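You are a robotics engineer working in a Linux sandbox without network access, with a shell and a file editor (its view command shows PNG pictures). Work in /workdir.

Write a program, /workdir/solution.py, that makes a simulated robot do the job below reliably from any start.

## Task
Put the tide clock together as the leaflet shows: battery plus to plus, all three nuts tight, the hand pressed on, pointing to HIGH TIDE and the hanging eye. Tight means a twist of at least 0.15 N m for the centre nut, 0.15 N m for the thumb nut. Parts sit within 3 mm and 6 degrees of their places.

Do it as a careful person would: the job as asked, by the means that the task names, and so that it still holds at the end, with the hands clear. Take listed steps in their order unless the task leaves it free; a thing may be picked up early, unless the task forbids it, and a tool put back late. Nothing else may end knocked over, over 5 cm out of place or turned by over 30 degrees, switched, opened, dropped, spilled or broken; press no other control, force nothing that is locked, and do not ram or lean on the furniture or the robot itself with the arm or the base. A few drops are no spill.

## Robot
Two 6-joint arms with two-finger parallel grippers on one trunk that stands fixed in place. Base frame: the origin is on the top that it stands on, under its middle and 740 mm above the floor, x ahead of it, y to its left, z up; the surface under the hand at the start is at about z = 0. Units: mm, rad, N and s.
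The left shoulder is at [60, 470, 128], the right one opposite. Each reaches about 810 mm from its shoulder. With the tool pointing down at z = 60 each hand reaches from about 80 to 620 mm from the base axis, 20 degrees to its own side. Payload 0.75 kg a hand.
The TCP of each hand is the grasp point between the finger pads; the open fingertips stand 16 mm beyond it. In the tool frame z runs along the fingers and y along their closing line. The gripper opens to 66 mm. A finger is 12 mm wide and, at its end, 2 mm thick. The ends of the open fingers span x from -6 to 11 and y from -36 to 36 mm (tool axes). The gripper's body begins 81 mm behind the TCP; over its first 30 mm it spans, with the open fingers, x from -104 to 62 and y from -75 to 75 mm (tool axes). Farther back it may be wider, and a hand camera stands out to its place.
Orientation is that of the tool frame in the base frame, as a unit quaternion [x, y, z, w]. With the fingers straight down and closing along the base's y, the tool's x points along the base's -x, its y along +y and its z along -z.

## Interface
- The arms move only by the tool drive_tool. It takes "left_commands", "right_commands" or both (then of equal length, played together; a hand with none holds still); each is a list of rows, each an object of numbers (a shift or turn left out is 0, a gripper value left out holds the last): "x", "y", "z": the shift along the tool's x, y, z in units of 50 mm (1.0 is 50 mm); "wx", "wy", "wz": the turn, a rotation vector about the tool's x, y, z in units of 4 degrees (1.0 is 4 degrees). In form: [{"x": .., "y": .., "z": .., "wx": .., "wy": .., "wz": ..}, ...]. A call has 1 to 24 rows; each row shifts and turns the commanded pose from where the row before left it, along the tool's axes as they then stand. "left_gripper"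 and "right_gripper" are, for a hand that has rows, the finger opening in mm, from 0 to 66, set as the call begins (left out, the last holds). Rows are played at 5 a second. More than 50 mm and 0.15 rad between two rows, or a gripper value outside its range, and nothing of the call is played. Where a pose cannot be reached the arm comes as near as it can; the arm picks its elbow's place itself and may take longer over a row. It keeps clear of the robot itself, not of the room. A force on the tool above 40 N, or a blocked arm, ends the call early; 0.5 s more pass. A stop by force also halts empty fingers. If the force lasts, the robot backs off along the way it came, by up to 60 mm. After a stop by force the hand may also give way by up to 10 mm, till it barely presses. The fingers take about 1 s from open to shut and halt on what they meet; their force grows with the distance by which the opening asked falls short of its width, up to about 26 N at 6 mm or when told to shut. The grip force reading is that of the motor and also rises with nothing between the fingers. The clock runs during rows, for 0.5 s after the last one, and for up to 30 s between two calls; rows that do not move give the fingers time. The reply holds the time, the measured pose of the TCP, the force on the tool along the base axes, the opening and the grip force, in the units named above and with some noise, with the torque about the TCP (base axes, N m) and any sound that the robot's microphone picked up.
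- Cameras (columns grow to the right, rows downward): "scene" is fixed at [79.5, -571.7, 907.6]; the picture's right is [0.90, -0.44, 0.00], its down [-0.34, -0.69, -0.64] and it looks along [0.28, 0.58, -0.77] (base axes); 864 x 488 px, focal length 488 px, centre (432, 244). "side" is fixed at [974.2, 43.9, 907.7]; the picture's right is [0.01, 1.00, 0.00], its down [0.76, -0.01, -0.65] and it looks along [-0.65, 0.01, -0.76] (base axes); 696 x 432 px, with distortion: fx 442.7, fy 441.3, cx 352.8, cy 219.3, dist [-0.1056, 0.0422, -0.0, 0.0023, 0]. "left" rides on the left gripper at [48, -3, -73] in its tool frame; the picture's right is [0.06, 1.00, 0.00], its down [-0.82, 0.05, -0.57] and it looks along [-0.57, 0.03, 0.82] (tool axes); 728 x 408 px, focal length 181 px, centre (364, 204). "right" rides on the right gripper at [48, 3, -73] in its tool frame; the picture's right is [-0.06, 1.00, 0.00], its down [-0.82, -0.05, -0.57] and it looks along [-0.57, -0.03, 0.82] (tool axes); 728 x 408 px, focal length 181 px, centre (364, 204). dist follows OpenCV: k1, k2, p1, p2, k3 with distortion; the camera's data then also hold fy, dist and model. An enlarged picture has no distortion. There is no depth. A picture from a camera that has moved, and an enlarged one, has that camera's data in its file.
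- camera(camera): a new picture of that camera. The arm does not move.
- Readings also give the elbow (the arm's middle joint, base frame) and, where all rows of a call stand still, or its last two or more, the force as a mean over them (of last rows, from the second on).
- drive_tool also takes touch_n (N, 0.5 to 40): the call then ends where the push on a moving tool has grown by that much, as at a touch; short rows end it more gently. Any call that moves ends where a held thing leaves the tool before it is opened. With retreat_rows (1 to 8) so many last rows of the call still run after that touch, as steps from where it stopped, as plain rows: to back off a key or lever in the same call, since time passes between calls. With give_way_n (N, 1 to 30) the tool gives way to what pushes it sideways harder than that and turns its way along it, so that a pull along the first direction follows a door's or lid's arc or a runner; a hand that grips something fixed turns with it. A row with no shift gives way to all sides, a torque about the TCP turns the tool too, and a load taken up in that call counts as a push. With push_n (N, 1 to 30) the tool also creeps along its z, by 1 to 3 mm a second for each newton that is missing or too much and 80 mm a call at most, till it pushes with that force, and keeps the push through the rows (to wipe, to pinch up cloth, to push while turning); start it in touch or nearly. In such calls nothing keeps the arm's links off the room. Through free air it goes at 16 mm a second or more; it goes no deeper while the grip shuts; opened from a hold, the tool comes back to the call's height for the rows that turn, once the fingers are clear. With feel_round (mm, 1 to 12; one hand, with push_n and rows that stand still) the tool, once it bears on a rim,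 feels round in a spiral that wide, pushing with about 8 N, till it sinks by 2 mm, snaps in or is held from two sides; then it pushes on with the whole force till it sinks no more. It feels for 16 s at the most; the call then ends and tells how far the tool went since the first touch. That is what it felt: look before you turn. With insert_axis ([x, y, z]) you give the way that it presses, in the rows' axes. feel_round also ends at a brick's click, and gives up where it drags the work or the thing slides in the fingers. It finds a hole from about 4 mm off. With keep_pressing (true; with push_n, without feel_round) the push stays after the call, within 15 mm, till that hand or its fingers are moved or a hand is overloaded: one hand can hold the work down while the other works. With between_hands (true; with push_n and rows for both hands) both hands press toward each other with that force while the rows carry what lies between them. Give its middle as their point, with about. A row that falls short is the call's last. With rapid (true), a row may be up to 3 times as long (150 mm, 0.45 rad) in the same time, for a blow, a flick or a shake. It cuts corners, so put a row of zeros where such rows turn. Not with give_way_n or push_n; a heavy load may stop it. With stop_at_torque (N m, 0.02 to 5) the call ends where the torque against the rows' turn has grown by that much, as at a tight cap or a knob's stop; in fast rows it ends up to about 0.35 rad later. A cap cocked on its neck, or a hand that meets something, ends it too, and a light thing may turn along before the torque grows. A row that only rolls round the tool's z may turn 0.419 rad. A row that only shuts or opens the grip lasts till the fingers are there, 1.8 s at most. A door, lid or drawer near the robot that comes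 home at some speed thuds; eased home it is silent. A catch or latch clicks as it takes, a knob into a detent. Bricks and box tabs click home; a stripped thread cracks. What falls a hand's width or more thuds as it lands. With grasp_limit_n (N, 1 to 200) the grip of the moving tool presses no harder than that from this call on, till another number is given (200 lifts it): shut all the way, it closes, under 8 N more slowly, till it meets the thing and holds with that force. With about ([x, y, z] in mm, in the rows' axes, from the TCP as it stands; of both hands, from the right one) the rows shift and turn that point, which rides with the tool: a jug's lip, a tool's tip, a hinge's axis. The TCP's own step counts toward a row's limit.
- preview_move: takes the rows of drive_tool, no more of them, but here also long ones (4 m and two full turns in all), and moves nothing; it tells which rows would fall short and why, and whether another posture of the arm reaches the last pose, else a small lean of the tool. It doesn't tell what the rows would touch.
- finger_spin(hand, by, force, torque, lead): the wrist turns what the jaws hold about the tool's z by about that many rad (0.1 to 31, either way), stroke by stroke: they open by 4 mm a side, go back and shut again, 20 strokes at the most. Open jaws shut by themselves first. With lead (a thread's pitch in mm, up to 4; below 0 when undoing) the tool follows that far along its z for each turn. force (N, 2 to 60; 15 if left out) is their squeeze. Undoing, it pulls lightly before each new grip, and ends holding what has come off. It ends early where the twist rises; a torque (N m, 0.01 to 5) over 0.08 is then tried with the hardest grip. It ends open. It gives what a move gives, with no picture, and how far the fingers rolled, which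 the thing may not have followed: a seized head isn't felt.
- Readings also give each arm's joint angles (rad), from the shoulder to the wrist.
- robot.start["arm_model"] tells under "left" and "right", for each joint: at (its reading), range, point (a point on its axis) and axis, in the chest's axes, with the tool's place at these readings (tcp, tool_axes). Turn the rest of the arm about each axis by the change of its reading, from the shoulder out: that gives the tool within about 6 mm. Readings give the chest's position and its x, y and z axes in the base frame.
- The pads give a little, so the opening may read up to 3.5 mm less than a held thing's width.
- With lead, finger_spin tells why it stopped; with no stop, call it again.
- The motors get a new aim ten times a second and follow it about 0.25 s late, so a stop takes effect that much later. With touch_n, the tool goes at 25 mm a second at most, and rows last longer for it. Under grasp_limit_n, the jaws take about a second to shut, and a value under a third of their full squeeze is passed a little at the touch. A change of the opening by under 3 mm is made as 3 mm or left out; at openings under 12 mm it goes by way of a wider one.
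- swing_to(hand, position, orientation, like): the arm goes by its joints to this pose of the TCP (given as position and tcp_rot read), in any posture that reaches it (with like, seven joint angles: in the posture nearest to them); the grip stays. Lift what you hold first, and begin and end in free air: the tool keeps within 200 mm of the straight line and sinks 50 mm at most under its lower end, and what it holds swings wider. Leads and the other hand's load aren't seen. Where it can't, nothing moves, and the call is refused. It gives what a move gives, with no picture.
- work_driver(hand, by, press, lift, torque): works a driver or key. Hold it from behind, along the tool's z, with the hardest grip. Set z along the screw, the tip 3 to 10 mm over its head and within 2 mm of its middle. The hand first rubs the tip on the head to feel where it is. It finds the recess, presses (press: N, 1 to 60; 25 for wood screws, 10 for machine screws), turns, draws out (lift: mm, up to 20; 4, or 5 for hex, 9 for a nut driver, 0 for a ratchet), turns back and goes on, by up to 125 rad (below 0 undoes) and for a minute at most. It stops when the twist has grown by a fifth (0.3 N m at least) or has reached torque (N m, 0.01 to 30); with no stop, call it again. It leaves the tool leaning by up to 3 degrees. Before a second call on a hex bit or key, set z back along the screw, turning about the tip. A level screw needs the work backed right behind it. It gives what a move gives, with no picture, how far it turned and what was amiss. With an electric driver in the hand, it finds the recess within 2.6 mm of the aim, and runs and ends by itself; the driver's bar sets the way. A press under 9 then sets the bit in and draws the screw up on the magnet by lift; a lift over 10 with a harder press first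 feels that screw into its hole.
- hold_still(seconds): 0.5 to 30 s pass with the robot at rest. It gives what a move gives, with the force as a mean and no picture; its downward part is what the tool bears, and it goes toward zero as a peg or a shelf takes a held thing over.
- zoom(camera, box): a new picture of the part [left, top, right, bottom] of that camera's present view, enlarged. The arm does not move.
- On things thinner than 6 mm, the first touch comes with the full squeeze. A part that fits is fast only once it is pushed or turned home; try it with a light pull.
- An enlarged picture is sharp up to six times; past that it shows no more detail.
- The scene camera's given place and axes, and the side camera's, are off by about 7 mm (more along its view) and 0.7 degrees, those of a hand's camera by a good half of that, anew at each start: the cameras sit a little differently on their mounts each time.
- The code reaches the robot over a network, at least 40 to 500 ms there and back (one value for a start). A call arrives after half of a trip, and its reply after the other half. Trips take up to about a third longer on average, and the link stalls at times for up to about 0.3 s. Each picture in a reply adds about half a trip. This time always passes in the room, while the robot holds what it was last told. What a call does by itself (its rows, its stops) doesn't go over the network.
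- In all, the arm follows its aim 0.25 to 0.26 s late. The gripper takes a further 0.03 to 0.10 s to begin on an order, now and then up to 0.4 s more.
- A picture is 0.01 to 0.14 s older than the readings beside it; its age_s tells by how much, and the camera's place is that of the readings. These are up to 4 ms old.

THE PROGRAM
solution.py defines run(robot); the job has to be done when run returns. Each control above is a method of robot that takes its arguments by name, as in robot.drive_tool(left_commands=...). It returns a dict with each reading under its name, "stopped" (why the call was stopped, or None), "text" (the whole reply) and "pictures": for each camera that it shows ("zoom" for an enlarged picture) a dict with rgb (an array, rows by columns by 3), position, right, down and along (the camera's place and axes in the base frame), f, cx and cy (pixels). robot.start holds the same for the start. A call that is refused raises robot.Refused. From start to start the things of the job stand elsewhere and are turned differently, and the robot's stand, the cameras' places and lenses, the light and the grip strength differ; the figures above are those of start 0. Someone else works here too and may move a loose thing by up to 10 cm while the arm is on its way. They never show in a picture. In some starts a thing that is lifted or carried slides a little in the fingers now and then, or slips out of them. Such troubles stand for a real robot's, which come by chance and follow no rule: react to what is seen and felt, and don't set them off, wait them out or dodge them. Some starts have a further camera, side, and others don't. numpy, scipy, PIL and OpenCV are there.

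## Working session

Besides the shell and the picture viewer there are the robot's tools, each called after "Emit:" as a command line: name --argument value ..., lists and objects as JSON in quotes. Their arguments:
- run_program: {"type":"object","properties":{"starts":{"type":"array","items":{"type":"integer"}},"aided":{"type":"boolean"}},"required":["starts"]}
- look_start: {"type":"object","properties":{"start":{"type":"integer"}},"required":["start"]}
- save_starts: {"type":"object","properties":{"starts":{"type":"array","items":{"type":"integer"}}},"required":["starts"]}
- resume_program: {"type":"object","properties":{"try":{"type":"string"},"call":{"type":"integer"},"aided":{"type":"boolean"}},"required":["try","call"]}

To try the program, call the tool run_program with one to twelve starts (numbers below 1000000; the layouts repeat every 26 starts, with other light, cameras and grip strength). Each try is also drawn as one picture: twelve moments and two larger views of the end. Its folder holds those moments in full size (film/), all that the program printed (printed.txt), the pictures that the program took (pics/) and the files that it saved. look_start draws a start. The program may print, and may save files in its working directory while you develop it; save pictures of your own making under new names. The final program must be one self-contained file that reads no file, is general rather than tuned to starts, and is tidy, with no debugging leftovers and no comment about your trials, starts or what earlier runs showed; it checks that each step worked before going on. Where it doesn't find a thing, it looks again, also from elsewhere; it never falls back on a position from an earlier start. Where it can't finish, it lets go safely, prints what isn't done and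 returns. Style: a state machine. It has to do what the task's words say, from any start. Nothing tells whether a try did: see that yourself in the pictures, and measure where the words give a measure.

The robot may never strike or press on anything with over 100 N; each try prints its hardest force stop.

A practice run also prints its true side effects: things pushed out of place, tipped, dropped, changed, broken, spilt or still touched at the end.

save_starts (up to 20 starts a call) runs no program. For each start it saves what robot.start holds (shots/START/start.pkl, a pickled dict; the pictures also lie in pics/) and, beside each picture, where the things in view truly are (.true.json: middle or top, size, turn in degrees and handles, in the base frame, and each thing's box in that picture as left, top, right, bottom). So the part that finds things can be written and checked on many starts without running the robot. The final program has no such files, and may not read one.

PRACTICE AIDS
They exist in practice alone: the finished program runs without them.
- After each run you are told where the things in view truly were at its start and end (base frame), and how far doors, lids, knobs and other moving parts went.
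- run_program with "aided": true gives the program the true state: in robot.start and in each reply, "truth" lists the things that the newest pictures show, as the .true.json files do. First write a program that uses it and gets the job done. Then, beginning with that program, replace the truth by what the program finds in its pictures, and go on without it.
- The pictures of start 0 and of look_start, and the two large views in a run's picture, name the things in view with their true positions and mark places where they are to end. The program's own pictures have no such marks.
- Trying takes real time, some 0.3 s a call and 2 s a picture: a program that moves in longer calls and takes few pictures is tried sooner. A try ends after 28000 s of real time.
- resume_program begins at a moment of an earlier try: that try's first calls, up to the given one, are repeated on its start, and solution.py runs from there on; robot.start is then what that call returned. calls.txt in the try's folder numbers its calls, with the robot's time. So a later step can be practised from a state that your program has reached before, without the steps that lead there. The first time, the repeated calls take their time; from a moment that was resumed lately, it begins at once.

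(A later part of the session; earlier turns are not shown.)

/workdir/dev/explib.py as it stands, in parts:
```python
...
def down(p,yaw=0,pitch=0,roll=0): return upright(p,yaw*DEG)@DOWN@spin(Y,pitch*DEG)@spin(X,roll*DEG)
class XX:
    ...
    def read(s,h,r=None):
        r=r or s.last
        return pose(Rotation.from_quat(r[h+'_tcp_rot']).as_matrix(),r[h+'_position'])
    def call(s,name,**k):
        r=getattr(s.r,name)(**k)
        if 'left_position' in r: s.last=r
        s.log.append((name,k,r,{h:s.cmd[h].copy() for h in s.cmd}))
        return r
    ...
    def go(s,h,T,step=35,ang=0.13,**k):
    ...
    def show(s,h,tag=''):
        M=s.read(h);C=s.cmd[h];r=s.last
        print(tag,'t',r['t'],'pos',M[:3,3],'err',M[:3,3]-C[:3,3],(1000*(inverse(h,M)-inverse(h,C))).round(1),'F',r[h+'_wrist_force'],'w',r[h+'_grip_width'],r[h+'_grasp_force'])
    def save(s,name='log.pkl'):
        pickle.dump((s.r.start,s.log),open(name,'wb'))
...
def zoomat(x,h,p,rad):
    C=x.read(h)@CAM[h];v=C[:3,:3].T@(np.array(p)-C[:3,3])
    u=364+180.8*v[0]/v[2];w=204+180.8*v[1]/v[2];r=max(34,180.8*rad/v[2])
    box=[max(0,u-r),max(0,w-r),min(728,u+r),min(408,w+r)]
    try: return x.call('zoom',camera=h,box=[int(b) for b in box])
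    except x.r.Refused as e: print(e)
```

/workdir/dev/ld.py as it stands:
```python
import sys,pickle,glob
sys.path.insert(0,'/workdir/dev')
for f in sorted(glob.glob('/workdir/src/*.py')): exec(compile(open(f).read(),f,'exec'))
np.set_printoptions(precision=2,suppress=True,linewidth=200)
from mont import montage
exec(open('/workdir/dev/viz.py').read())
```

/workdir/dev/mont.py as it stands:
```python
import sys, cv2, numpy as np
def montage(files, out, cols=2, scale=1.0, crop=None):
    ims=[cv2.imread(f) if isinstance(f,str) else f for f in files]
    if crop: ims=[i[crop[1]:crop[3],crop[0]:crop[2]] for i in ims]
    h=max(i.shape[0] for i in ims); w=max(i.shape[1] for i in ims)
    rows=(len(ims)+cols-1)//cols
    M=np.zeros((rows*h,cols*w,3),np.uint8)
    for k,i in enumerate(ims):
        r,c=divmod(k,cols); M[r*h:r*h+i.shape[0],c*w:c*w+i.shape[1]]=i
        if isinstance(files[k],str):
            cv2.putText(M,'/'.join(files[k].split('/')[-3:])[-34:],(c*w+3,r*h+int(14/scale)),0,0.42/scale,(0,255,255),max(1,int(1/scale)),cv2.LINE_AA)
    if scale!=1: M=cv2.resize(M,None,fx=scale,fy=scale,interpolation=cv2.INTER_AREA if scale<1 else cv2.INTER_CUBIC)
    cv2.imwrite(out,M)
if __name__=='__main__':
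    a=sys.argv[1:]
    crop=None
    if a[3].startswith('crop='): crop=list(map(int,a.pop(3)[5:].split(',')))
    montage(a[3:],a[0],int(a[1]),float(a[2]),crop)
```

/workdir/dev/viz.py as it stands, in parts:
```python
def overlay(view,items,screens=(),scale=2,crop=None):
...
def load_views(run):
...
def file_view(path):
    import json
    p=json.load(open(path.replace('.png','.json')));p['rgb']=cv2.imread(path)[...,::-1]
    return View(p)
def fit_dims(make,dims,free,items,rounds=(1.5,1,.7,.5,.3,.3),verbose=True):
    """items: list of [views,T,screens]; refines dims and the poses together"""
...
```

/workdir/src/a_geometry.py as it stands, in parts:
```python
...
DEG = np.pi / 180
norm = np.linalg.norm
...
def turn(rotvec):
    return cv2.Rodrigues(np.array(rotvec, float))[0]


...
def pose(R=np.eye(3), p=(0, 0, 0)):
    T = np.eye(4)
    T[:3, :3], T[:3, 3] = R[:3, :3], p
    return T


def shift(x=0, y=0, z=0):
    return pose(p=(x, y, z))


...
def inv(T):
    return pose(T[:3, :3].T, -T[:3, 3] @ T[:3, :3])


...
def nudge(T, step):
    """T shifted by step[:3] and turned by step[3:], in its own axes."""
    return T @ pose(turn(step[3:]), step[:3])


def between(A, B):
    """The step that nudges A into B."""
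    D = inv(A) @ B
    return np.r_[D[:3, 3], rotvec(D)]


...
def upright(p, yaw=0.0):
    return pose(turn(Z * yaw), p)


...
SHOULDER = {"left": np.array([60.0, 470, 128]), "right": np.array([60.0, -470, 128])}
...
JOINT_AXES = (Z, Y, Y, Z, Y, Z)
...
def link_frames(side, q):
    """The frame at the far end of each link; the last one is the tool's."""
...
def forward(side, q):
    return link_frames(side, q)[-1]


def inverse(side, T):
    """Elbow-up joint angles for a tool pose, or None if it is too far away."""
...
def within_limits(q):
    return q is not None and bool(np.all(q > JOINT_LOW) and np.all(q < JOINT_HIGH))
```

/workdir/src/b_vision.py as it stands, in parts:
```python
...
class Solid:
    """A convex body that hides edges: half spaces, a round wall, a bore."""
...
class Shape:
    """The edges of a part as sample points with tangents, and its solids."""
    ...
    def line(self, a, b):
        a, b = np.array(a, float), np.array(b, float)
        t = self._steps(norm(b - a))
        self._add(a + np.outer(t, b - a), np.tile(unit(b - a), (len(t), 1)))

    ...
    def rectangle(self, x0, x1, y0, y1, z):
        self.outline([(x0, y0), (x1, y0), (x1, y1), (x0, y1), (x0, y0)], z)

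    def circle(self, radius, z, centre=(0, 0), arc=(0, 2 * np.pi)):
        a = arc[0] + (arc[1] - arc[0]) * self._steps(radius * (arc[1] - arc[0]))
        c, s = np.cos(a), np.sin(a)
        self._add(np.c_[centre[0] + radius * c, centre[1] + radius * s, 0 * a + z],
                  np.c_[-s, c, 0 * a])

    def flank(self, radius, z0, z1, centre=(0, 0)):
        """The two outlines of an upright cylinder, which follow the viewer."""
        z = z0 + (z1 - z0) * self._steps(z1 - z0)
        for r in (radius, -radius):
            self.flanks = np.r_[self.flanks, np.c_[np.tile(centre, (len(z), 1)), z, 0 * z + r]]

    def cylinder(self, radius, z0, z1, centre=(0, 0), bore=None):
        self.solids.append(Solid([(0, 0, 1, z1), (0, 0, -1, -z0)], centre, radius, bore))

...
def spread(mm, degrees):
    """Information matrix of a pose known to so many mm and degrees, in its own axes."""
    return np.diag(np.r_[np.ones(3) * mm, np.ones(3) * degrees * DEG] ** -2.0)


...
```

View /workdir/tmp/a.png

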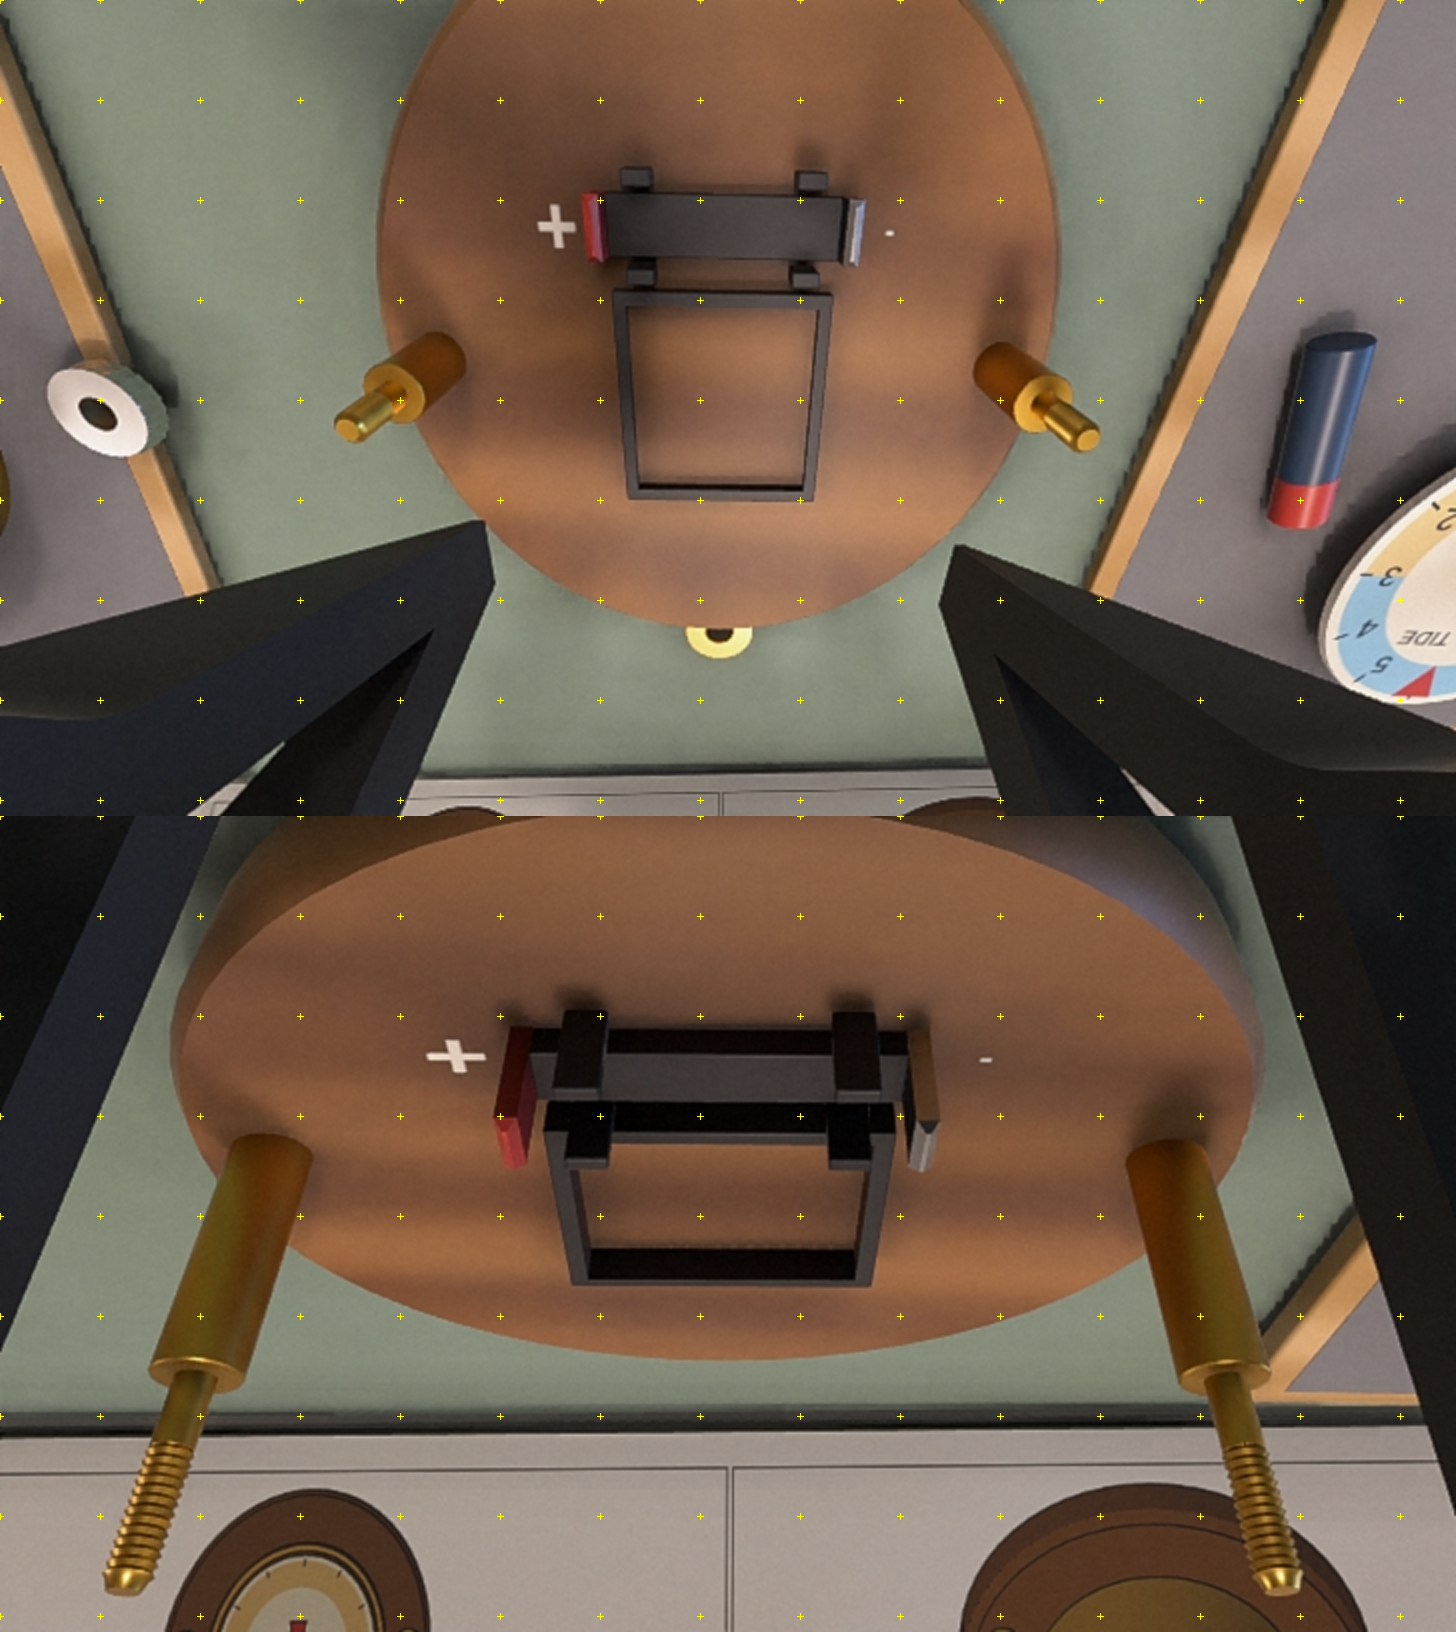

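```bash
cd /workdir; cat > dev/m_back.py <<'EOF'
exec(open('/workdir/dev/ld.py').read())
def rough_fingers(w):
    s=Shape(1)
    for sg in (1,-1):
        s.solids.append(Solid([(0,0,1,16),(0,-sg,0,-w/2),(0,sg*.88,.47,.88*(w/2+1.5)+.47*16),(.95,0,.31,.95*4+.31*16),(-.95,0,.31,.95*4+.31*16)]))
    return s
D=dict(R=80,H=16,fo=25.5,fi=22.5,fh=21,py=68.5,pr=6,ph=49,sr=2.6,top=70,tr=1.8,bx=-36.5,bw=6.5,bl=25,bh=20,cy0=15,cy1=21.5,cw=10.5,ch=27,el=28,eh=29,ex=89.5,er=9.5,ez=4,px=-36.5,ply=-35,pl=4,pw=.9)
def mk(d):
    g=type('o',(),d);s=Shape(1.5)
    s.spacing=3;s.circle(g.R,g.H);s.cylinder(g.R,0,g.H);s.spacing=1.5
    s.rectangle(-g.fo,g.fo,-g.fo,g.fo,g.fh);s.rectangle(-g.fi,g.fi,-g.fi,g.fi,g.fh)
    s.rectangle(-g.fo,g.fo,-g.fo,g.fo,g.H);s.rectangle(-g.fi,g.fi,-g.fi,g.fi,g.H)
    for a,b in ((-g.fo,-g.fi),(g.fi,g.fo)):
        s.box(a,b,-g.fo,g.fo,g.H-1,g.fh);s.box(-g.fo,g.fo,a,b,g.H-1,g.fh)
    s.box(g.bx-g.bw,g.bx+g.bw,-g.bl,g.bl,0,g.bh)
    for sg in (1,-1):
        c=(0,sg*g.py)
        s.flank(g.pr,g.H,g.ph,c);s.circle(g.pr,g.ph,c);s.circle(g.pr,g.H,c);s.cylinder(g.pr,0,g.ph,c)
        s.flank(g.sr,g.ph,g.top-2,c);s.cylinder(g.sr,0,g.top-1.5,c);s.circle(g.tr,g.top,c)
        for z in (g.H,g.bh): s.line((g.bx+sg*g.bw,-14,z),(g.bx+sg*g.bw,14,z))
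        y0,y1=sorted((sg*g.cy0,sg*g.cy1))
        for sx in (1,-1):
            x0,x1=sorted((g.bx+sx*7.2,g.bx+sx*g.cw));s.box(x0,x1,y0,y1,0,g.ch)
            for y in (y0,y1): s.line((x0,y,g.ch),(x1,y,g.ch))
        for z in (g.H,g.ch): s.line((g.bx-g.cw,y0,z),(g.bx-g.cw,y1,z))
        y0,y1=sorted((sg*g.bl,sg*g.el));s.box(g.bx-g.bw,g.bx+g.bw,y0,y1,0,g.eh)
        for z in (g.H,g.eh): s.line((g.bx-g.bw,sg*g.el,z),(g.bx+g.bw,sg*g.el,z))
        s.line((g.bx-g.bw,sg*g.bl,g.bh),(g.bx+g.bw,sg*g.bl,g.bh))
    s.circle(g.er,g.ez,(g.ex,0),(-2,2))
    return s
def search(v,sh,T,scr,R=16,step=8):
    best=None
    for dx in np.arange(-R,R+1,step):
        for dy in np.arange(-R,R+1,step):
            f=fit([v],sh,shift(dx,dy)@T,spread(15,4),6,scr)
            if best is None or f.count>best.count: best=f
    return best
if __name__=='__main__':
    V=load_views('004_start0')[10:18]+load_views('006_start0')[1:5]+load_views('006_start26')[1:5]
    for i in (6,10): V.append(file_view(f'/workdir/runs/002_start0/pics/{i:03d}_zoom.png'))
    T0=upright([336,101.7,0],2*DEG);sh=mk(D);items=[]
    import time;t=time.time()
    for v in V:
        scr=[(rough_fingers(66),v.tcp,5)] if hasattr(v,'tcp') else []
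        f=search(v,sh,T0,scr);items.append([[v],f.T,scr]);print(round(f.share,2),between(T0,f.T)*[1,1,1,57.3,57.3,57.3])
    print(time.time()-t)
    D=fit_dims(mk,D,[k for k in D if k not in('top','px','ply','pl','pw')],items,rounds=(3,2,2,1.5,1,.7,.5,.3))
    pickle.dump(D,open('/workdir/tmp/back.pkl','wb'))
    montage([overlay(items[i][0][0],[(mk(D),items[i][1])],items[i][2],1) for i in (0,1,4,8,9,10,11,16,17)],'/workdir/tmp/a.png',3,.75)
EOF
python3 dev/m_back.py
```

```text
0.53 [ 0.19 -2.14  5.28 -0.53  0.61 -0.21]
0.58 [-2.25 -2.72  5.98 -0.53  0.45 -0.52]
0.39 [ 0.95 -4.07 -3.26 -2.73 -0.01 -0.36]
0.55 [-3.75  2.35  5.88 -0.16  1.76 -0.07]
0.47 [ 6.9  -8.19 -8.79 -2.01  1.86  0.17]
0.51 [ 0.72 -1.93  5.81 -0.55  0.61 -0.17]
0.52 [ 0.8   2.28  6.21 -0.22  1.26 -0.1 ]
0.67 [10.99 -1.97  4.97 -0.49  1.56 -0.09]
0.49 [ 8.22 -1.83  3.39 -0.31  2.64  0.27]
0.62 [10.46 -1.79  3.24 -0.37  1.51  0.14]
0.47 [-1.81 -2.56  6.07 -0.4   1.18 -0.03]
0.51 [ 7.28 -4.16  5.2  -0.38  1.29  0.1 ]
0.58 [ 4.16 -2.39 -3.48 -0.33  0.68 -0.15]
0.57 [ 6.55 -1.38  0.61 -0.4   2.42 -0.23]
0.53 [-2.3  -4.97 -0.78 -0.26  1.06 -0.05]
0.56 [ 6.8  -6.59 -1.64 -0.25  1.2  -0.04]
0.55 [ 2.82  6.45 -4.16 -0.35 -0.18  1.08]
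0.39 [10.25  7.74 -8.58 -0.34  0.24 -0.07]
23.62454891204834
share 0.56 R=79.79(0.47) H=17.71(0.32) fo=25.39(0.15) fi=22.46(0.13) fh=22.57(0.29) py=68.73(0.41) pr=6.05(0.04) ph=47.55(0.15) sr=2.90(0.02) tr=1.92(0.04) bx=-36.44(0.22) bw=6.34(0.05) bl=25.48(0.15) bh=20.49(0.30) cy0=14.96(0.11) cy1=21.06(0.14) cw=12.05(0.09) ch=28.73(0.26) el=28.54(0.17) eh=30.20(0.25) ex=88.73(0.53) er=11.07(0.08) ez=6.70(0.38)
```

View /workdir/tmp/a.png

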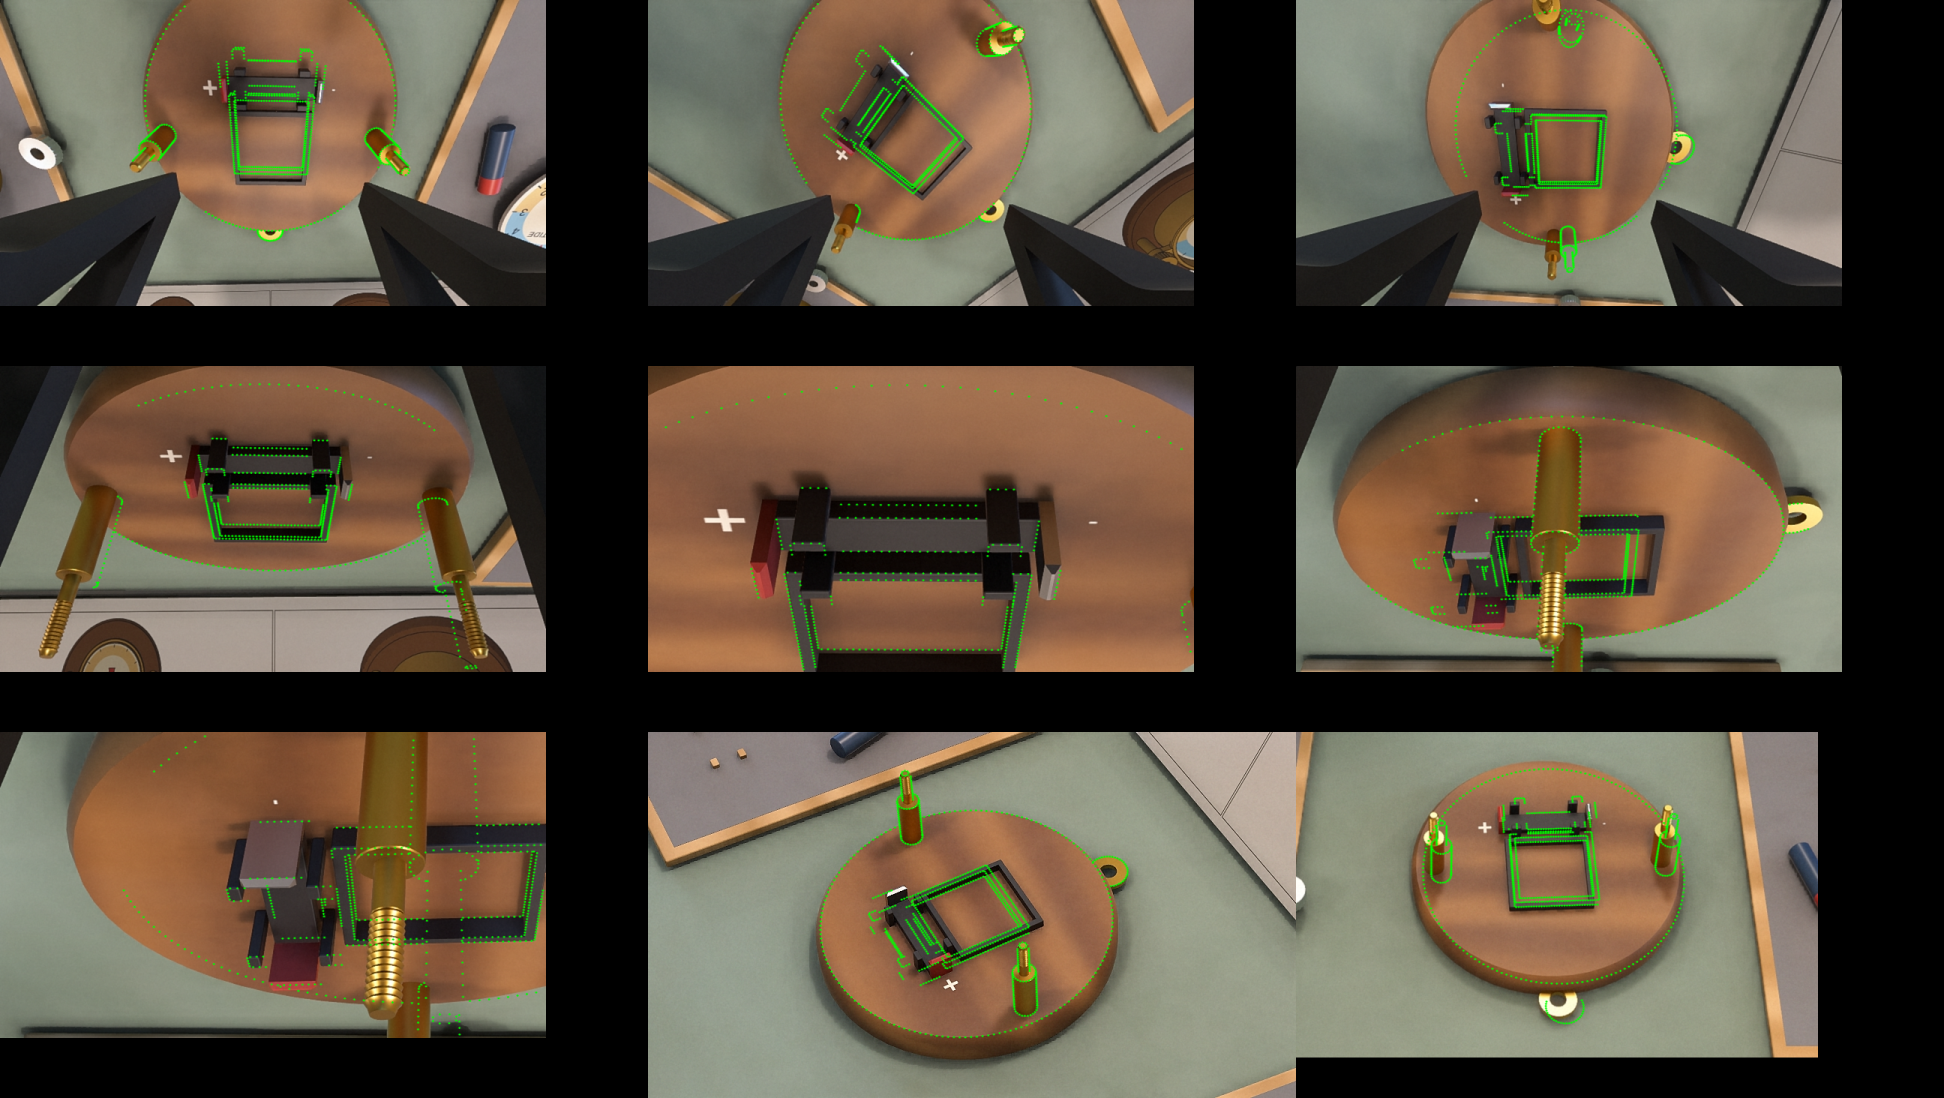

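```bash
cd /workdir; python3 - <<'EOF'
s=open('dev/m_back.py').read()
s=s.replace("D=dict(R=80,H=16,fo=25.5,fi=22.5,fh=21,py=68.5,pr=6,ph=49,sr=2.6,top=70,tr=1.8,bx=-36.5,bw=6.5,bl=25,bh=20,cy0=15,cy1=21.5,cw=10.5,ch=27,el=28,eh=29,ex=89.5,er=9.5,ez=4,","D=dict(fx=8,R=80,H=17.7,fo=25.5,fi=22.5,fh=22.7,py=68.5,pr=6,ph=47.5,sr=2.9,top=70,tr=1.9,bx=-28.5,bw=6.4,bl=25.5,bh=21,cy0=15,cy1=21,cw=10.5,ch=28.7,el=28.5,eh=30.2,ex=88.5,er=10.5,ez=6,")
s=s.replace("s.rectangle(-g.fo,g.fo,","s.rectangle(g.fx-g.fo,g.fx+g.fo,").replace("s.rectangle(-g.fi,g.fi,","s.rectangle(g.fx-g.fi,g.fx+g.fi,")
s=s.replace("s.box(a,b,-g.fo,g.fo,g.H-1,g.fh);s.box(-g.fo,g.fo,a,b","s.box(g.fx+a,g.fx+b,-g.fo,g.fo,g.H-1,g.fh);s.box(g.fx-g.fo,g.fx+g.fo,a,b")
s=s.replace("not in('top',","not in('R','top',").replace("R=16,step=8","R=8,step=8").replace("for i in (0,1,4,8,9,10,11,16,17)],'/workdir/tmp/a.png',3,.75)","for i in (0,8,9,11)],'/workdir/tmp/a.png',2,1)")
open('dev/m_back.py','w').write(s)
EOF
python3 dev/m_back.py
```

```text
0.74 [ 0.53 -2.18  4.94 -0.43  0.4  -0.13]
0.67 [-1.49 -2.25  5.64 -0.11  0.98  0.2 ]
0.67 [-3.07 -1.35  5.11 -0.21  1.98 -0.98]
0.57 [-3.91  2.39  5.67  0.06 -0.12  1.01]
0.63 [-2.59 -2.25  3.3  -0.6   0.38 -0.29]
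0.72 [ 1.19 -1.97  5.13 -0.49  0.42 -0.08]
0.62 [ 0.73  2.29  4.62 -0.24  1.24 -0.14]
0.73 [ 2.79 -1.98  3.65 -0.49  1.72 -0.03]
0.69 [ 1.67 -1.67  2.58 -0.39  1.37  0.39]
0.64 [ 3.95 -1.79  1.63 -0.36  0.65  0.06]
0.61 [-0.97 -5.13  3.31 -0.62  1.38  0.81]
0.58 [-0.78 -4.9   3.39 -0.57  1.07  0.78]
0.69 [ 5.25 -2.39 -4.76 -0.36  1.33 -0.05]
0.54 [-4.92 -0.66  0.99 -0.43  3.14 -0.55]
0.63 [-1.71 -2.57 -1.31  0.12  1.07  0.2 ]
0.59 [-1.75 -1.57 -0.91  0.07  1.05  0.12]
0.71 [ 1.75  2.25 -0.53 -0.97 -0.62  0.93]
0.45 [ 9.33  1.97 -1.96  2.48 -2.02 -2.22]
7.726844549179077
share 0.84 fx=9.02(0.01) H=18.05(0.04) fo=25.34(0.01) fi=22.40(0.01) fh=22.94(0.04) py=69.01(0.02) pr=6.09(0.01) ph=47.73(0.04) sr=2.91(0.01) tr=1.96(0.03) bx=-29.01(0.02) bw=5.96(0.01) bl=25.35(0.03) bh=21.97(0.04) cy0=14.92(0.04) cy1=20.99(0.03) cw=10.29(0.03) ch=29.23(0.04) el=28.67(0.02) eh=30.79(0.04) ex=89.02(0.08) er=11.07(0.04) ez=7.03(0.07)
```

View /workdir/tmp/a.png

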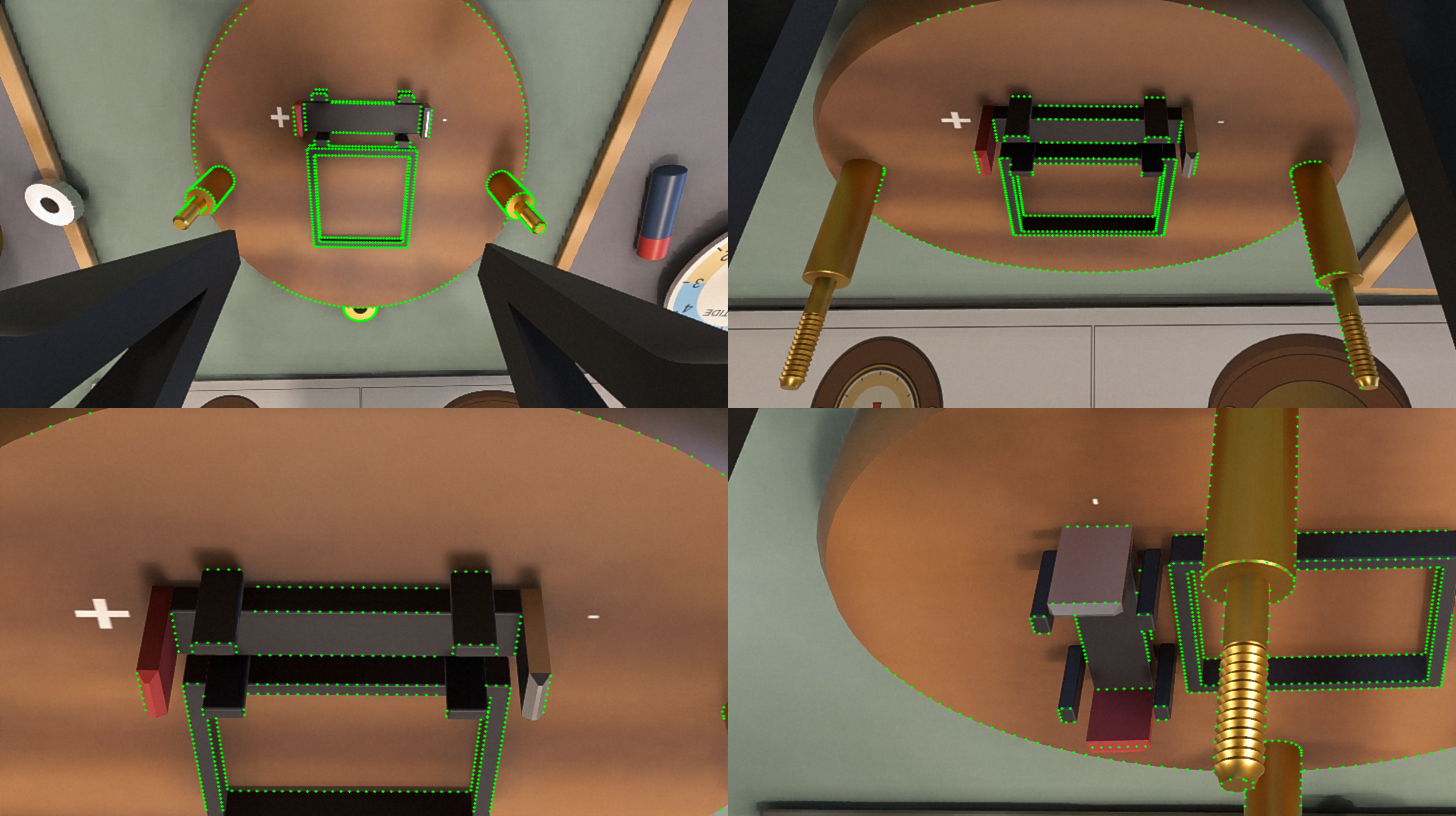

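```bash
cd /workdir
cat > dev/c1.py <<'EOF'
exec(open('/workdir/dev/m_back.py').read().split("if __name__")[0])
D=pickle.load(open('/workdir/tmp/back.pkl','rb'));sh=mk(D)
T0=upright([335.3,101.7,0],2*DEG)
out={}
for run,sl in (('004_start0',slice(10,20)),('006_start0',slice(1,99)),('006_start26',slice(1,99))):
    V=[v for v in load_views(run)[sl] if v.side=='left'];res=[]
    for v in V:
        scr=[(rough_fingers(v.last['left_grip_width']),v.tcp,4)]
        f=search(v,sh,T0,scr,12,6)
        f=max([fit([v],sh,nudge(f.T,np.random.randn(6)*[1.5,1.5,1.5,.02,.02,.01]),spread(50,20),3,scr) for _ in range(6)],key=lambda f:f.count)
        q=inverse('left',v.tcp)
        if f.share>.7: res.append((v.T,v.tcp,inv(v.T)@f.T,f.information,v.last['left_grip_width']))
        if run!='006_start26': print(f'{f.share:.2f} {f.count}',q,between(T0,f.T)*[1,1,1,57.3,57.3,57.3])
    out[run]=res
pickle.dump(out,open('/workdir/tmp/calib.pkl','wb'))
EOF
python3 dev/c1.py
```

```text
0.90 720 [-0.95  0.36  1.41  0.01  1.38 -0.94] [ 0.99 -2.19  3.67 -0.5   1.25 -0.15]
0.89 663 [-0.92  0.39  1.35  0.01  1.4  -0.05] [-1.33 -2.82  4.2  -0.65  1.36 -0.16]
0.91 757 [-0.91  0.39  1.39  0.01  1.39  0.84] [-3.12 -1.64  4.33 -0.45  1.38 -0.09]
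0.87 688 [-0.91  0.39  1.36  0.01  1.39  2.22] [-3.13  2.31  4.12 -0.17  1.27 -0.09]
0.87 705 [-0.91  0.39  1.36  0.01  1.39  0.66] [-3.2  -2.    4.16 -0.57  1.37 -0.1 ]
0.85 702 [-0.92  0.4   1.36  0.01  1.39 -0.91] [ 1.44 -2.01  3.96 -0.52  1.19 -0.11]
0.87 720 [-0.92  0.41  1.34  0.01  1.4  -2.49] [ 1.48  2.24  4.32 -0.42  1.13 -0.16]
0.89 508 [-0.95  0.41  1.54  0.01  1.21 -0.96] [ 2.29 -2.02  3.89 -0.54  1.43  0.01]
0.78 464 [-0.95  0.41  1.54  0.01  1.21 -0.96] [ 2.29 -2.03  3.99 -0.58  1.42  0.17]
0.95 238 [-0.95  0.41  1.54  0.01  1.21 -0.96] [ 2.29 -2.05  3.78 -0.44  1.37 -0.01]
0.93 550 [-1.19  0.28  1.84  0.01  1.01 -1.2 ] [ 2.77 -1.84  1.93 -0.35  1.25  0.09]
0.96 336 [-1.19  0.28  1.84  0.01  1.01 -1.2 ] [ 2.86 -1.8   1.92 -0.34  1.21  0.07]
0.91 607 [-0.62  0.12  2.05  0.01  0.96  0.94] [-1.1  -2.86  3.93 -0.44  1.18  0.13]
0.86 449 [-0.62  0.12  2.05  0.01  0.96  0.94] [-1.04 -2.95  3.9  -0.42  1.14  0.14]
0.88 702 [-0.82  0.18  1.68 -0.01  1.26  2.54] [-2.77  2.31  3.92 -0.27  1.17 -0.03]
0.67 49 [-0.67  0.17  1.49  0.    1.51  1.29] [ -6.57  -1.29   5.29 -13.12   4.72  -1.13]
0.93 684 [-0.93  0.18  1.65  0.1   1.25 -0.77] [ 0.42 -2.23  3.68 -0.54  1.29 -0.08]
0.86 326 [-1.19 -0.05  1.68  0.1   1.33 -1.09] [-0.49 -0.75  2.04 -0.22  1.22 -0.08]
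0.91 470 [-0.74  0.38  1.32 -0.1   1.5   0.56] [-2.84 -3.01  5.49 -0.64  1.25 -0.25]
0.93 643 [-1.08  0.42  1.05  0.13  1.64 -2.91] [-0.72  4.09  3.81 -0.19  1.24 -0.2 ]
0.86 671 [-1.    0.34  1.45  0.03  1.48  1.64] [-3.86  0.93  3.67 -0.65  1.35 -0.02]
0.88 742 [-0.9   0.21  1.31 -0.02  1.59 -1.06] [-0.16 -1.65  3.78 -0.6   1.26 -0.33]
0.86 598 [-0.96  0.16  1.65  0.09  1.33 -2.89] [-0.08  3.26  3.02 -0.2   1.17  0.  ]
0.99 112 [-1.22  0.44  0.92  0.02  1.79 -1.96] [ 1.06  0.46  2.5  -0.44  1.51 -0.38]
0.90 416 [-0.99  0.49  1.11 -0.03  1.57 -2.47] [ 1.28  2.35  3.92 -0.38  1.18 -0.26]
0.91 756 [-0.82 -0.98  2.39  0.02  1.08 -0.01] [-5.42 -2.61  0.39 -0.31  1.16 -0.35]
0.94 319 [-0.86  0.51  1.11  0.06  1.62  2.02] [-4.28  1.57  5.33 -0.51  1.45 -0.14]
0.00 0 [ 0.37 -0.17  1.92 -0.51  1.56  2.04] [-12.76 -14.56   0.53   0.97   1.05  -0.24]
0.85 619 [-0.91  0.52  1.03  0.03  1.54  1.09] [-4.3  -0.1   4.82 -0.33  1.54 -0.21]
0.88 640 [-0.91  0.44  1.17  0.    1.53  2.09] [-3.75  2.41  4.56 -0.3   1.29 -0.16]
0.87 550 [-0.95  0.26  1.57 -0.    1.35 -2.47] [ 1.49  2.03  3.59 -0.29  1.23 -0.05]
1.00 72 [-0.17 -0.13  1.77 -0.37  1.43  1.57] [-5.54 -3.38  8.19 -1.15  0.78 -0.45]
0.93 347 [-0.85  0.58  1.04  0.02  1.58  1.72] [-3.95  0.99  5.41 -0.49  1.45 -0.17]
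0.87 701 [-0.94  0.56  1.    0.02  1.63 -0.55] [-0.01 -2.2   4.45 -0.27  1.27 -0.22]
0.89 444 [-0.85  0.25  1.51  0.05  1.4  -0.12] [-1.45 -3.11  4.28 -0.55  1.3  -0.05]
0.88 540 [-1.45  0.19  1.72  0.58  1.34 -1.8 ] [1.64 1.74 1.95 0.04 1.17 0.45]
0.91 659 [-0.82  0.27  1.44  0.12  1.36 -2.57] [ 0.05  2.6   4.63 -0.14  1.16 -0.09]
0.88 407 [-0.32 -0.2   2.3  -0.82  0.82  1.63] [-1.62 -4.28  7.06 -0.97  0.52 -0.34]
0.93 631 [-0.81  0.27  1.53 -0.07  1.38 -2.59] [ 0.66  2.25  4.68 -0.27  1.15 -0.12]
0.92 485 [-0.4   0.29  1.47 -0.49  1.49  1.73] [-3.39 -1.71  7.8  -0.99  0.91 -0.4 ]
0.87 442 [-0.79  0.3   1.44 -0.11  1.42  0.32] [-2.02 -3.42  5.08 -0.73  1.2  -0.25]
0.95 21 [ 1.18 -0.63  2.28 -0.5   1.93  2.29] [-17.85  15.63  -2.16   0.7    2.26   0.14]
0.87 559 [-0.94  0.36  1.45  0.05  1.38 -1.01] [ 1.34 -1.98  3.95 -0.48  1.23 -0.09]
0.81 515 [-0.42 -0.1   2.09 -0.62  0.91  1.38] [-2.36 -3.65  6.6  -0.84  0.72 -0.38]
```

```bash
cd /workdir; cat > dev/c2.py <<'EOF'
exec(open('/workdir/dev/ld.py').read())
out=pickle.load(open('/workdir/tmp/calib.pkl','rb'))
M0=pose(turn([-0.48981,-0.46165,1.4598]),[47.6,-2.85,-73.0])
def torques(q):
    F=link_frames('left',q);P=[SHOULDER['left']]+[f[:3,3] for f in F]
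    masses=[(1,.8,(P[1]+2*P[2])/3),(2,.75,(P[2]+P[3])/2),(4,.85,P[5]+.4*(P[6]-P[5]))]
    t=np.zeros(6)
    for j in range(6):
        a=F[j][:3,:3]@JOINT_AXES[j]
        for k,m,c in masses:
            if k>=j: t[j]+=a@np.cross(c-P[j],-Z*m*9.81)/1000
    return t
def model(x,q):
    return forward('left',q+x[:6]/1000+torques(q)*x[6:12]/1000)@nudge(np.eye(4),x[12:18]*[1,1,1,.001,.001,.001])@M0
for name,data in (('0',out['004_start0']+out['006_start0']),('26',out['006_start26'])):
  Q=[inverse('left',d[0]@inv(M0)) for d in data]
  Ls=[np.linalg.cholesky(np.linalg.inv(np.linalg.inv(d[3])+np.diag([.1,.1,.1,.001,.001,.001])**2)).T for d in data]
  for sag in (1e-3,50):
    def res(x,raw=False):
        B=upright([335.3+x[18],101.7+x[19],x[21]],2*DEG+x[20]/1000)
        r=[between(B,model(x,q)@d[2]) for q,d in zip(Q,data)]
        if raw: return np.array(r)
        return np.r_[np.concatenate([L@a for L,a in zip(Ls,r)]),x[:6]/100,x[6:12]/sag,x[12:15]/20,x[15:18]/20,x[18:20]/1,x[20]/10,x[21]/1]
    s=least_squares(res,np.zeros(22),loss='soft_l1');x=s.x;sd=np.sqrt(np.diag(np.linalg.inv(s.jac.T@s.jac)))
    r=res(x,True)*[1,1,1,57.3,57.3,57.3]
    print(name,'off',x[:6],'sag',x[6:12],'mount',x[12:18],'B',x[18:]);print('   sd',sd.round(1));print('   mad',1.48*np.median(abs(r),0))
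  if name=='26':
    for q,a in list(zip(Q,r))[::2]: print(q,a,torques(q)[1:5])
EOF
python3 dev/c2.py
```

```text
Traceback (most recent call last):
  File "/workdir/dev/c2.py", line 17, in <module>
    Ls=[np.linalg.cholesky(np.linalg.inv(np.linalg.inv(d[3])+np.diag([.1,.1,.1,.001,.001,.001])**2)).T for d in data]
        ~~~~~~~~~~~~~~~~~~^^^^^^^^^^^^^^^^^^^^^^^^^^^^^^^^^^^^^^^^^^^^^^^^^^^^^^^^^^^^^^^^^^^^^^^^^^
numpy.linalg.LinAlgError: Matrix is not positive definite
```

```bash
cd /workdir; sed -i 's/^  Q=\[inverse/  data=[d for d in data if np.linalg.eigvalsh(d[3])[0]>1]\n  Q=[inverse/' dev/c2.py; python3 dev/c2.py
```

```text
0 off [ -9.39   5.57   3.41  13.96 -14.45 -11.24] sag [ 0.  0.  0. -0. -0.  0.] mount [ 2.21  1.86  2.72 -2.35 -0.45 -0.49] B [ 1.06 -1.86 -2.62 -2.31]
   sd [ 4.   1.2  0.8  0.3  0.5 19.6  0.   0.   0.   0.   0.   0.   0.1  0.1  0.2  0.4  0.5 19.6  1.5  1.1  4.1  0.4]
   mad [0.19 0.19 0.25 0.31 0.66 0.05]
0 off [ -9.07  -0.55   3.91  13.94 -14.79 -11.4 ] sag [ 0.    0.39  0.57 -5.82 -2.75 -0.  ] mount [ 2.08  1.85  1.67 -2.46  0.91 -0.45] B [ 0.92 -1.45 -2.2  -0.4 ]
   sd [ 3.6  2.1  1.5  0.3  0.6 19.6 50.   0.1  0.4  2.6  2.3 50.   0.1  0.1  0.5  0.5  0.6 19.6  1.3  1.   3.6  0.6]
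   mad [0.21 0.19 0.21 0.41 0.61 0.05]
26 off [ -9.47   6.53   2.73  13.55 -14.14 -14.91] sag [-0.  0. -0. -0.  0. -0.] mount [ 4.75  1.67 -4.1  -3.24 -3.28 -0.59] B [ 1.08 -1.95 -2.57 -2.18]
   sd [ 4.1  1.3  0.8  0.3  0.6 19.6  0.   0.   0.   0.   0.   0.   0.1  0.1  0.2  0.5  0.5 19.6  1.5  1.1  4.2  0.5]
   mad [0.25 0.2  0.16 0.3  0.68 0.05]
26 off [ -9.35   3.89   4.11  13.57 -14.19 -15.07] sag [-0.    0.17 -0.14 -3.01 -0.16 -0.  ] mount [ 4.71  1.67 -4.62 -3.18 -2.93 -0.59] B [ 1.03 -1.81 -2.33 -1.23]
   sd [ 4.   2.2  1.5  0.3  0.7 19.6 50.   0.1  0.4  2.3  2.2 50.   0.1  0.1  0.5  0.5  0.6 19.6  1.5  1.1  4.   0.7]
   mad [0.24 0.22 0.16 0.36 0.65 0.05]
[-1.19  0.28  1.83  0.01  1.03 -1.19] [-0.46 -0.29  0.05 -0.24  0.51 -0.04] [ 6.05  3.09 -0.    0.  ]
[-0.63  0.12  2.06  0.    0.96  0.94] [-0.06 -0.1  -0.02 -0.17  0.28 -0.06] [ 4.96  2.97 -0.    0.01]
[-0.82  0.18  1.68 -0.02  1.26  2.55] [-0.19 -0.31  0.02 -0.3   0.38  0.02] [5.83 3.47 0.01 0.01]
[-1.19 -0.05  1.68  0.09  1.33 -1.07] [-0.11 -0.05  0.09 -0.39  0.53 -0.  ] [ 4.67  3.72 -0.06  0.12]
[-1.07  0.42  1.05  0.12  1.64 -2.91] [-0.09 -0.09 -0.12 -0.3   0.53 -0.  ] [ 7.3   3.61 -0.08  0.02]
[-0.89  0.21  1.3  -0.03  1.59 -1.05] [-0.22  0.1   0.17 -0.27  0.58  0.02] [6.15 3.62 0.02 0.03]
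[-0.98  0.5   1.1  -0.04  1.57 -2.46] [-0.36 -0.06 -0.3  -0.25  0.5   0.03] [ 7.68  3.59  0.03 -0.02]
[-0.85  0.51  1.09  0.05  1.64  2.02] [-0.14 -0.15 -0.11 -0.5   0.38  0.05] [ 7.7   3.54 -0.03 -0.06]
[-0.9   0.44  1.17 -0.01  1.54  2.09] [-0.16 -0.21  0.09 -0.41  0.41  0.07] [ 7.4  3.6  0.  -0. ]
[-0.85  0.59  1.01  0.01  1.6   1.72] [-0.25 -0.3   0.2  -0.39  0.54  0.03] [ 8.1   3.56 -0.01 -0.04]
[-0.84  0.25  1.51  0.03  1.4  -0.11] [ 0.18  0.19 -0.11 -0.2   0.32  0.04] [ 6.29  3.53 -0.02 -0.02]
[-0.81  0.27  1.44  0.1   1.36 -2.56] [-0.11 -0.    0.15  0.06  0.66 -0.04] [ 6.49  3.62 -0.07  0.05]
[-0.81  0.26  1.54 -0.09  1.37 -2.58] [-0.22 -0.02  0.26 -0.06  0.65  0.01] [ 6.3   3.49  0.06 -0.02]
[-0.79  0.3   1.44 -0.12  1.43  0.33] [-0.26 -0.1   0.19 -0.28  0.37 -0.08] [ 6.59  3.53  0.08 -0.02]
[-0.41 -0.1   2.08 -0.64  0.92  1.4 ] [-0.21 -0.16 -0.02 -0.2   0.36  0.06] [4.13 3.5  0.29 0.08]
```

```bash
cd /workdir; cat > dev/c2.py <<'EOF'
exec(open('/workdir/dev/ld.py').read())
out=pickle.load(open('/workdir/tmp/calib.pkl','rb'))
M0={'left':pose(turn([-0.48981,-0.46165,1.4598]),[47.6,-2.85,-73.0]),'right':pose(turn([-0.46949,-0.49722,1.57475]),[47.6,2.85,-73.0])}
def torques(h,q):
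    F=link_frames(h,q);P=[SHOULDER[h]]+[f[:3,3] for f in F]
    masses=[(1,.8,(P[1]+2*P[2])/3),(2,.75,(P[2]+P[3])/2),(4,.85,P[5]+.4*(P[6]-P[5]))]
    t=np.zeros(6)
    for j in range(6):
        a=F[j][:3,:3]@JOINT_AXES[j]
        for k,m,c in masses:
            if k>=j: t[j]+=a@np.cross(c-P[j],-Z*m*9.81)/1000
    return t
S=np.array([1,1,1,.001,.001,.001])
def model(h,x,q):
    return shift(*SHOULDER[h])@nudge(np.eye(4),x[18:24]*S)@shift(*-SHOULDER[h])@forward(h,q+x[:6]/1000+torques(h,q)*x[6:12]/1000)@nudge(np.eye(4),x[12:18]*S)@M0[h]
def calib(name,h,data,B,verbose=False):
  data=[d for d in data if np.linalg.eigvalsh(d[3])[0]>.1]
  Q=[inverse(h,d[0]@inv(M0[h])) for d in data]
  Ls=[np.linalg.cholesky(np.linalg.inv(np.linalg.inv(d[3])+np.diag([.1,.1,.1,.001,.001,.001])**2)).T for d in data]
  for sag in (1e-3,50):
    def res(x,raw=False):
        r=[between(B,model(h,x,q)@d[2]) for q,d in zip(Q,data)]
        if raw: return np.array(r)
        return np.r_[np.concatenate([L@a for L,a in zip(Ls,r)]),x[:6]/[1,1,100,100,100,100],x[6:12]/sag,x[12:15]/20,x[15:18]/[20,20,1],x[18:21]/30,x[21:]/100]
    s=least_squares(res,np.zeros(24),loss='soft_l1');x=s.x;sd=np.sqrt(np.diag(np.linalg.inv(s.jac.T@s.jac)))
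    r=res(x,True)*[1,1,1,57.3,57.3,57.3]
    print(name,h,len(data),'off',x[2:6],'sag',x[7:11],'mount',x[12:17],'base',x[18:],'\n     mad',1.48*np.median(abs(r),0))
  if verbose:
    for q,a in list(zip(Q,r)): print(q,a)
if __name__=='__main__':
  for name,data in (('0',out['004_start0']+out['006_start0']),('26',out['006_start26'])): calib(name,'left',data,upright([335.5,101.7,0],2*DEG))
EOF
python3 dev/c2.py
cat > dev/e4.py <<'EOF'
def run(robot):
    x=XX(robot)
    t=[t for t in robot.start['truth'] if t['name']=='tide clock back'][0]
    B=np.array(t['centre'])-[8.5,0,5]
    rng=np.random.default_rng(1)
    x.go('right',down([300,-470,230],0))
    for h,n in (('left',16),('right',16)):
        i=0;sg=1 if h=='left' else -1
        x.go(h,down([450,sg*470,200],0))
        for g in (66,20,66):
            x.go(h,x.cmd[h],grip=g,wait=6);x.show(h)
            if x.last['t']<1e9: x.call('zoom',camera=h,box=[264,140,464,250])
        while i<n:
            if h=='left': p=rng.uniform([200,0,120],[400,520,260]) if i%2 else B+rng.uniform([-50,-50,95],[30,60,140])
            else: p=rng.uniform([200,-400,120],[400,60,260])
            d=B-p
            yaw=np.degrees(np.arctan2(d[1],d[0]))+rng.uniform(-4,4) if norm(d[:2])>80 else rng.uniform(-180,180)
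            el=np.degrees(np.arctan2(d[:2]@[np.cos(yaw*DEG),np.sin(yaw*DEG)],-d[2]))
            T=down(p,yaw,-max(0,el-rng.uniform(0,25)),rng.uniform(-4,4))
            q=inverse(h,T)
            if not within_limits(q) or q[4]<.4 or abs(q[3])>1.3 or link_frames(h,q)[3][0,3]<190: continue
            x.go(h,T,wait=4);x.show(h);zoomat(x,h,B,115);i+=1
        x.go(h,down([380,sg*470,250],0))
    x.save()
EOF
cat src/a_geometry.py dev/explib.py dev/e4.py > solution.py
```

```text
0 left 40 off [  3.66  12.53 -14.82  -9.91] sag [ 0. -0.  0. -0.] mount [ 2.19  1.89  2.12 -1.89 -0.19] base [ -2.95   0.46   1.18   1.94 -10.99  -5.32] 
     mad [0.19 0.11 0.15 0.08 0.05 0.04]
0 left 40 off [  5.35  12.47 -14.19  -9.94] sag [ 0.38  0.12 -3.87 -3.16] mount [ 2.17  1.9   1.08 -1.83  0.17] base [-2.43 -0.05 -0.34  4.01 -9.43 -5.42] 
     mad [0.18 0.12 0.16 0.1  0.05 0.04]
26 left 30 off [  3.49  12.53 -14.99 -13.85] sag [ 0. -0. -0. -0.] mount [ 4.76  1.83 -4.51 -2.   -3.42] base [ -3.02   0.53   1.28   2.84 -10.3   -5.49] 
     mad [0.11 0.14 0.15 0.05 0.08 0.05]
26 left 30 off [  6.13  12.42 -14.29 -13.66] sag [ 0.22 -0.57 -1.32  1.19] mount [ 4.78  1.83 -4.91 -1.95 -3.49] base [-2.83  0.23  0.57  4.51 -9.16 -5.32] 
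     mad [0.11 0.14 0.14 0.07 0.11 0.05]
```

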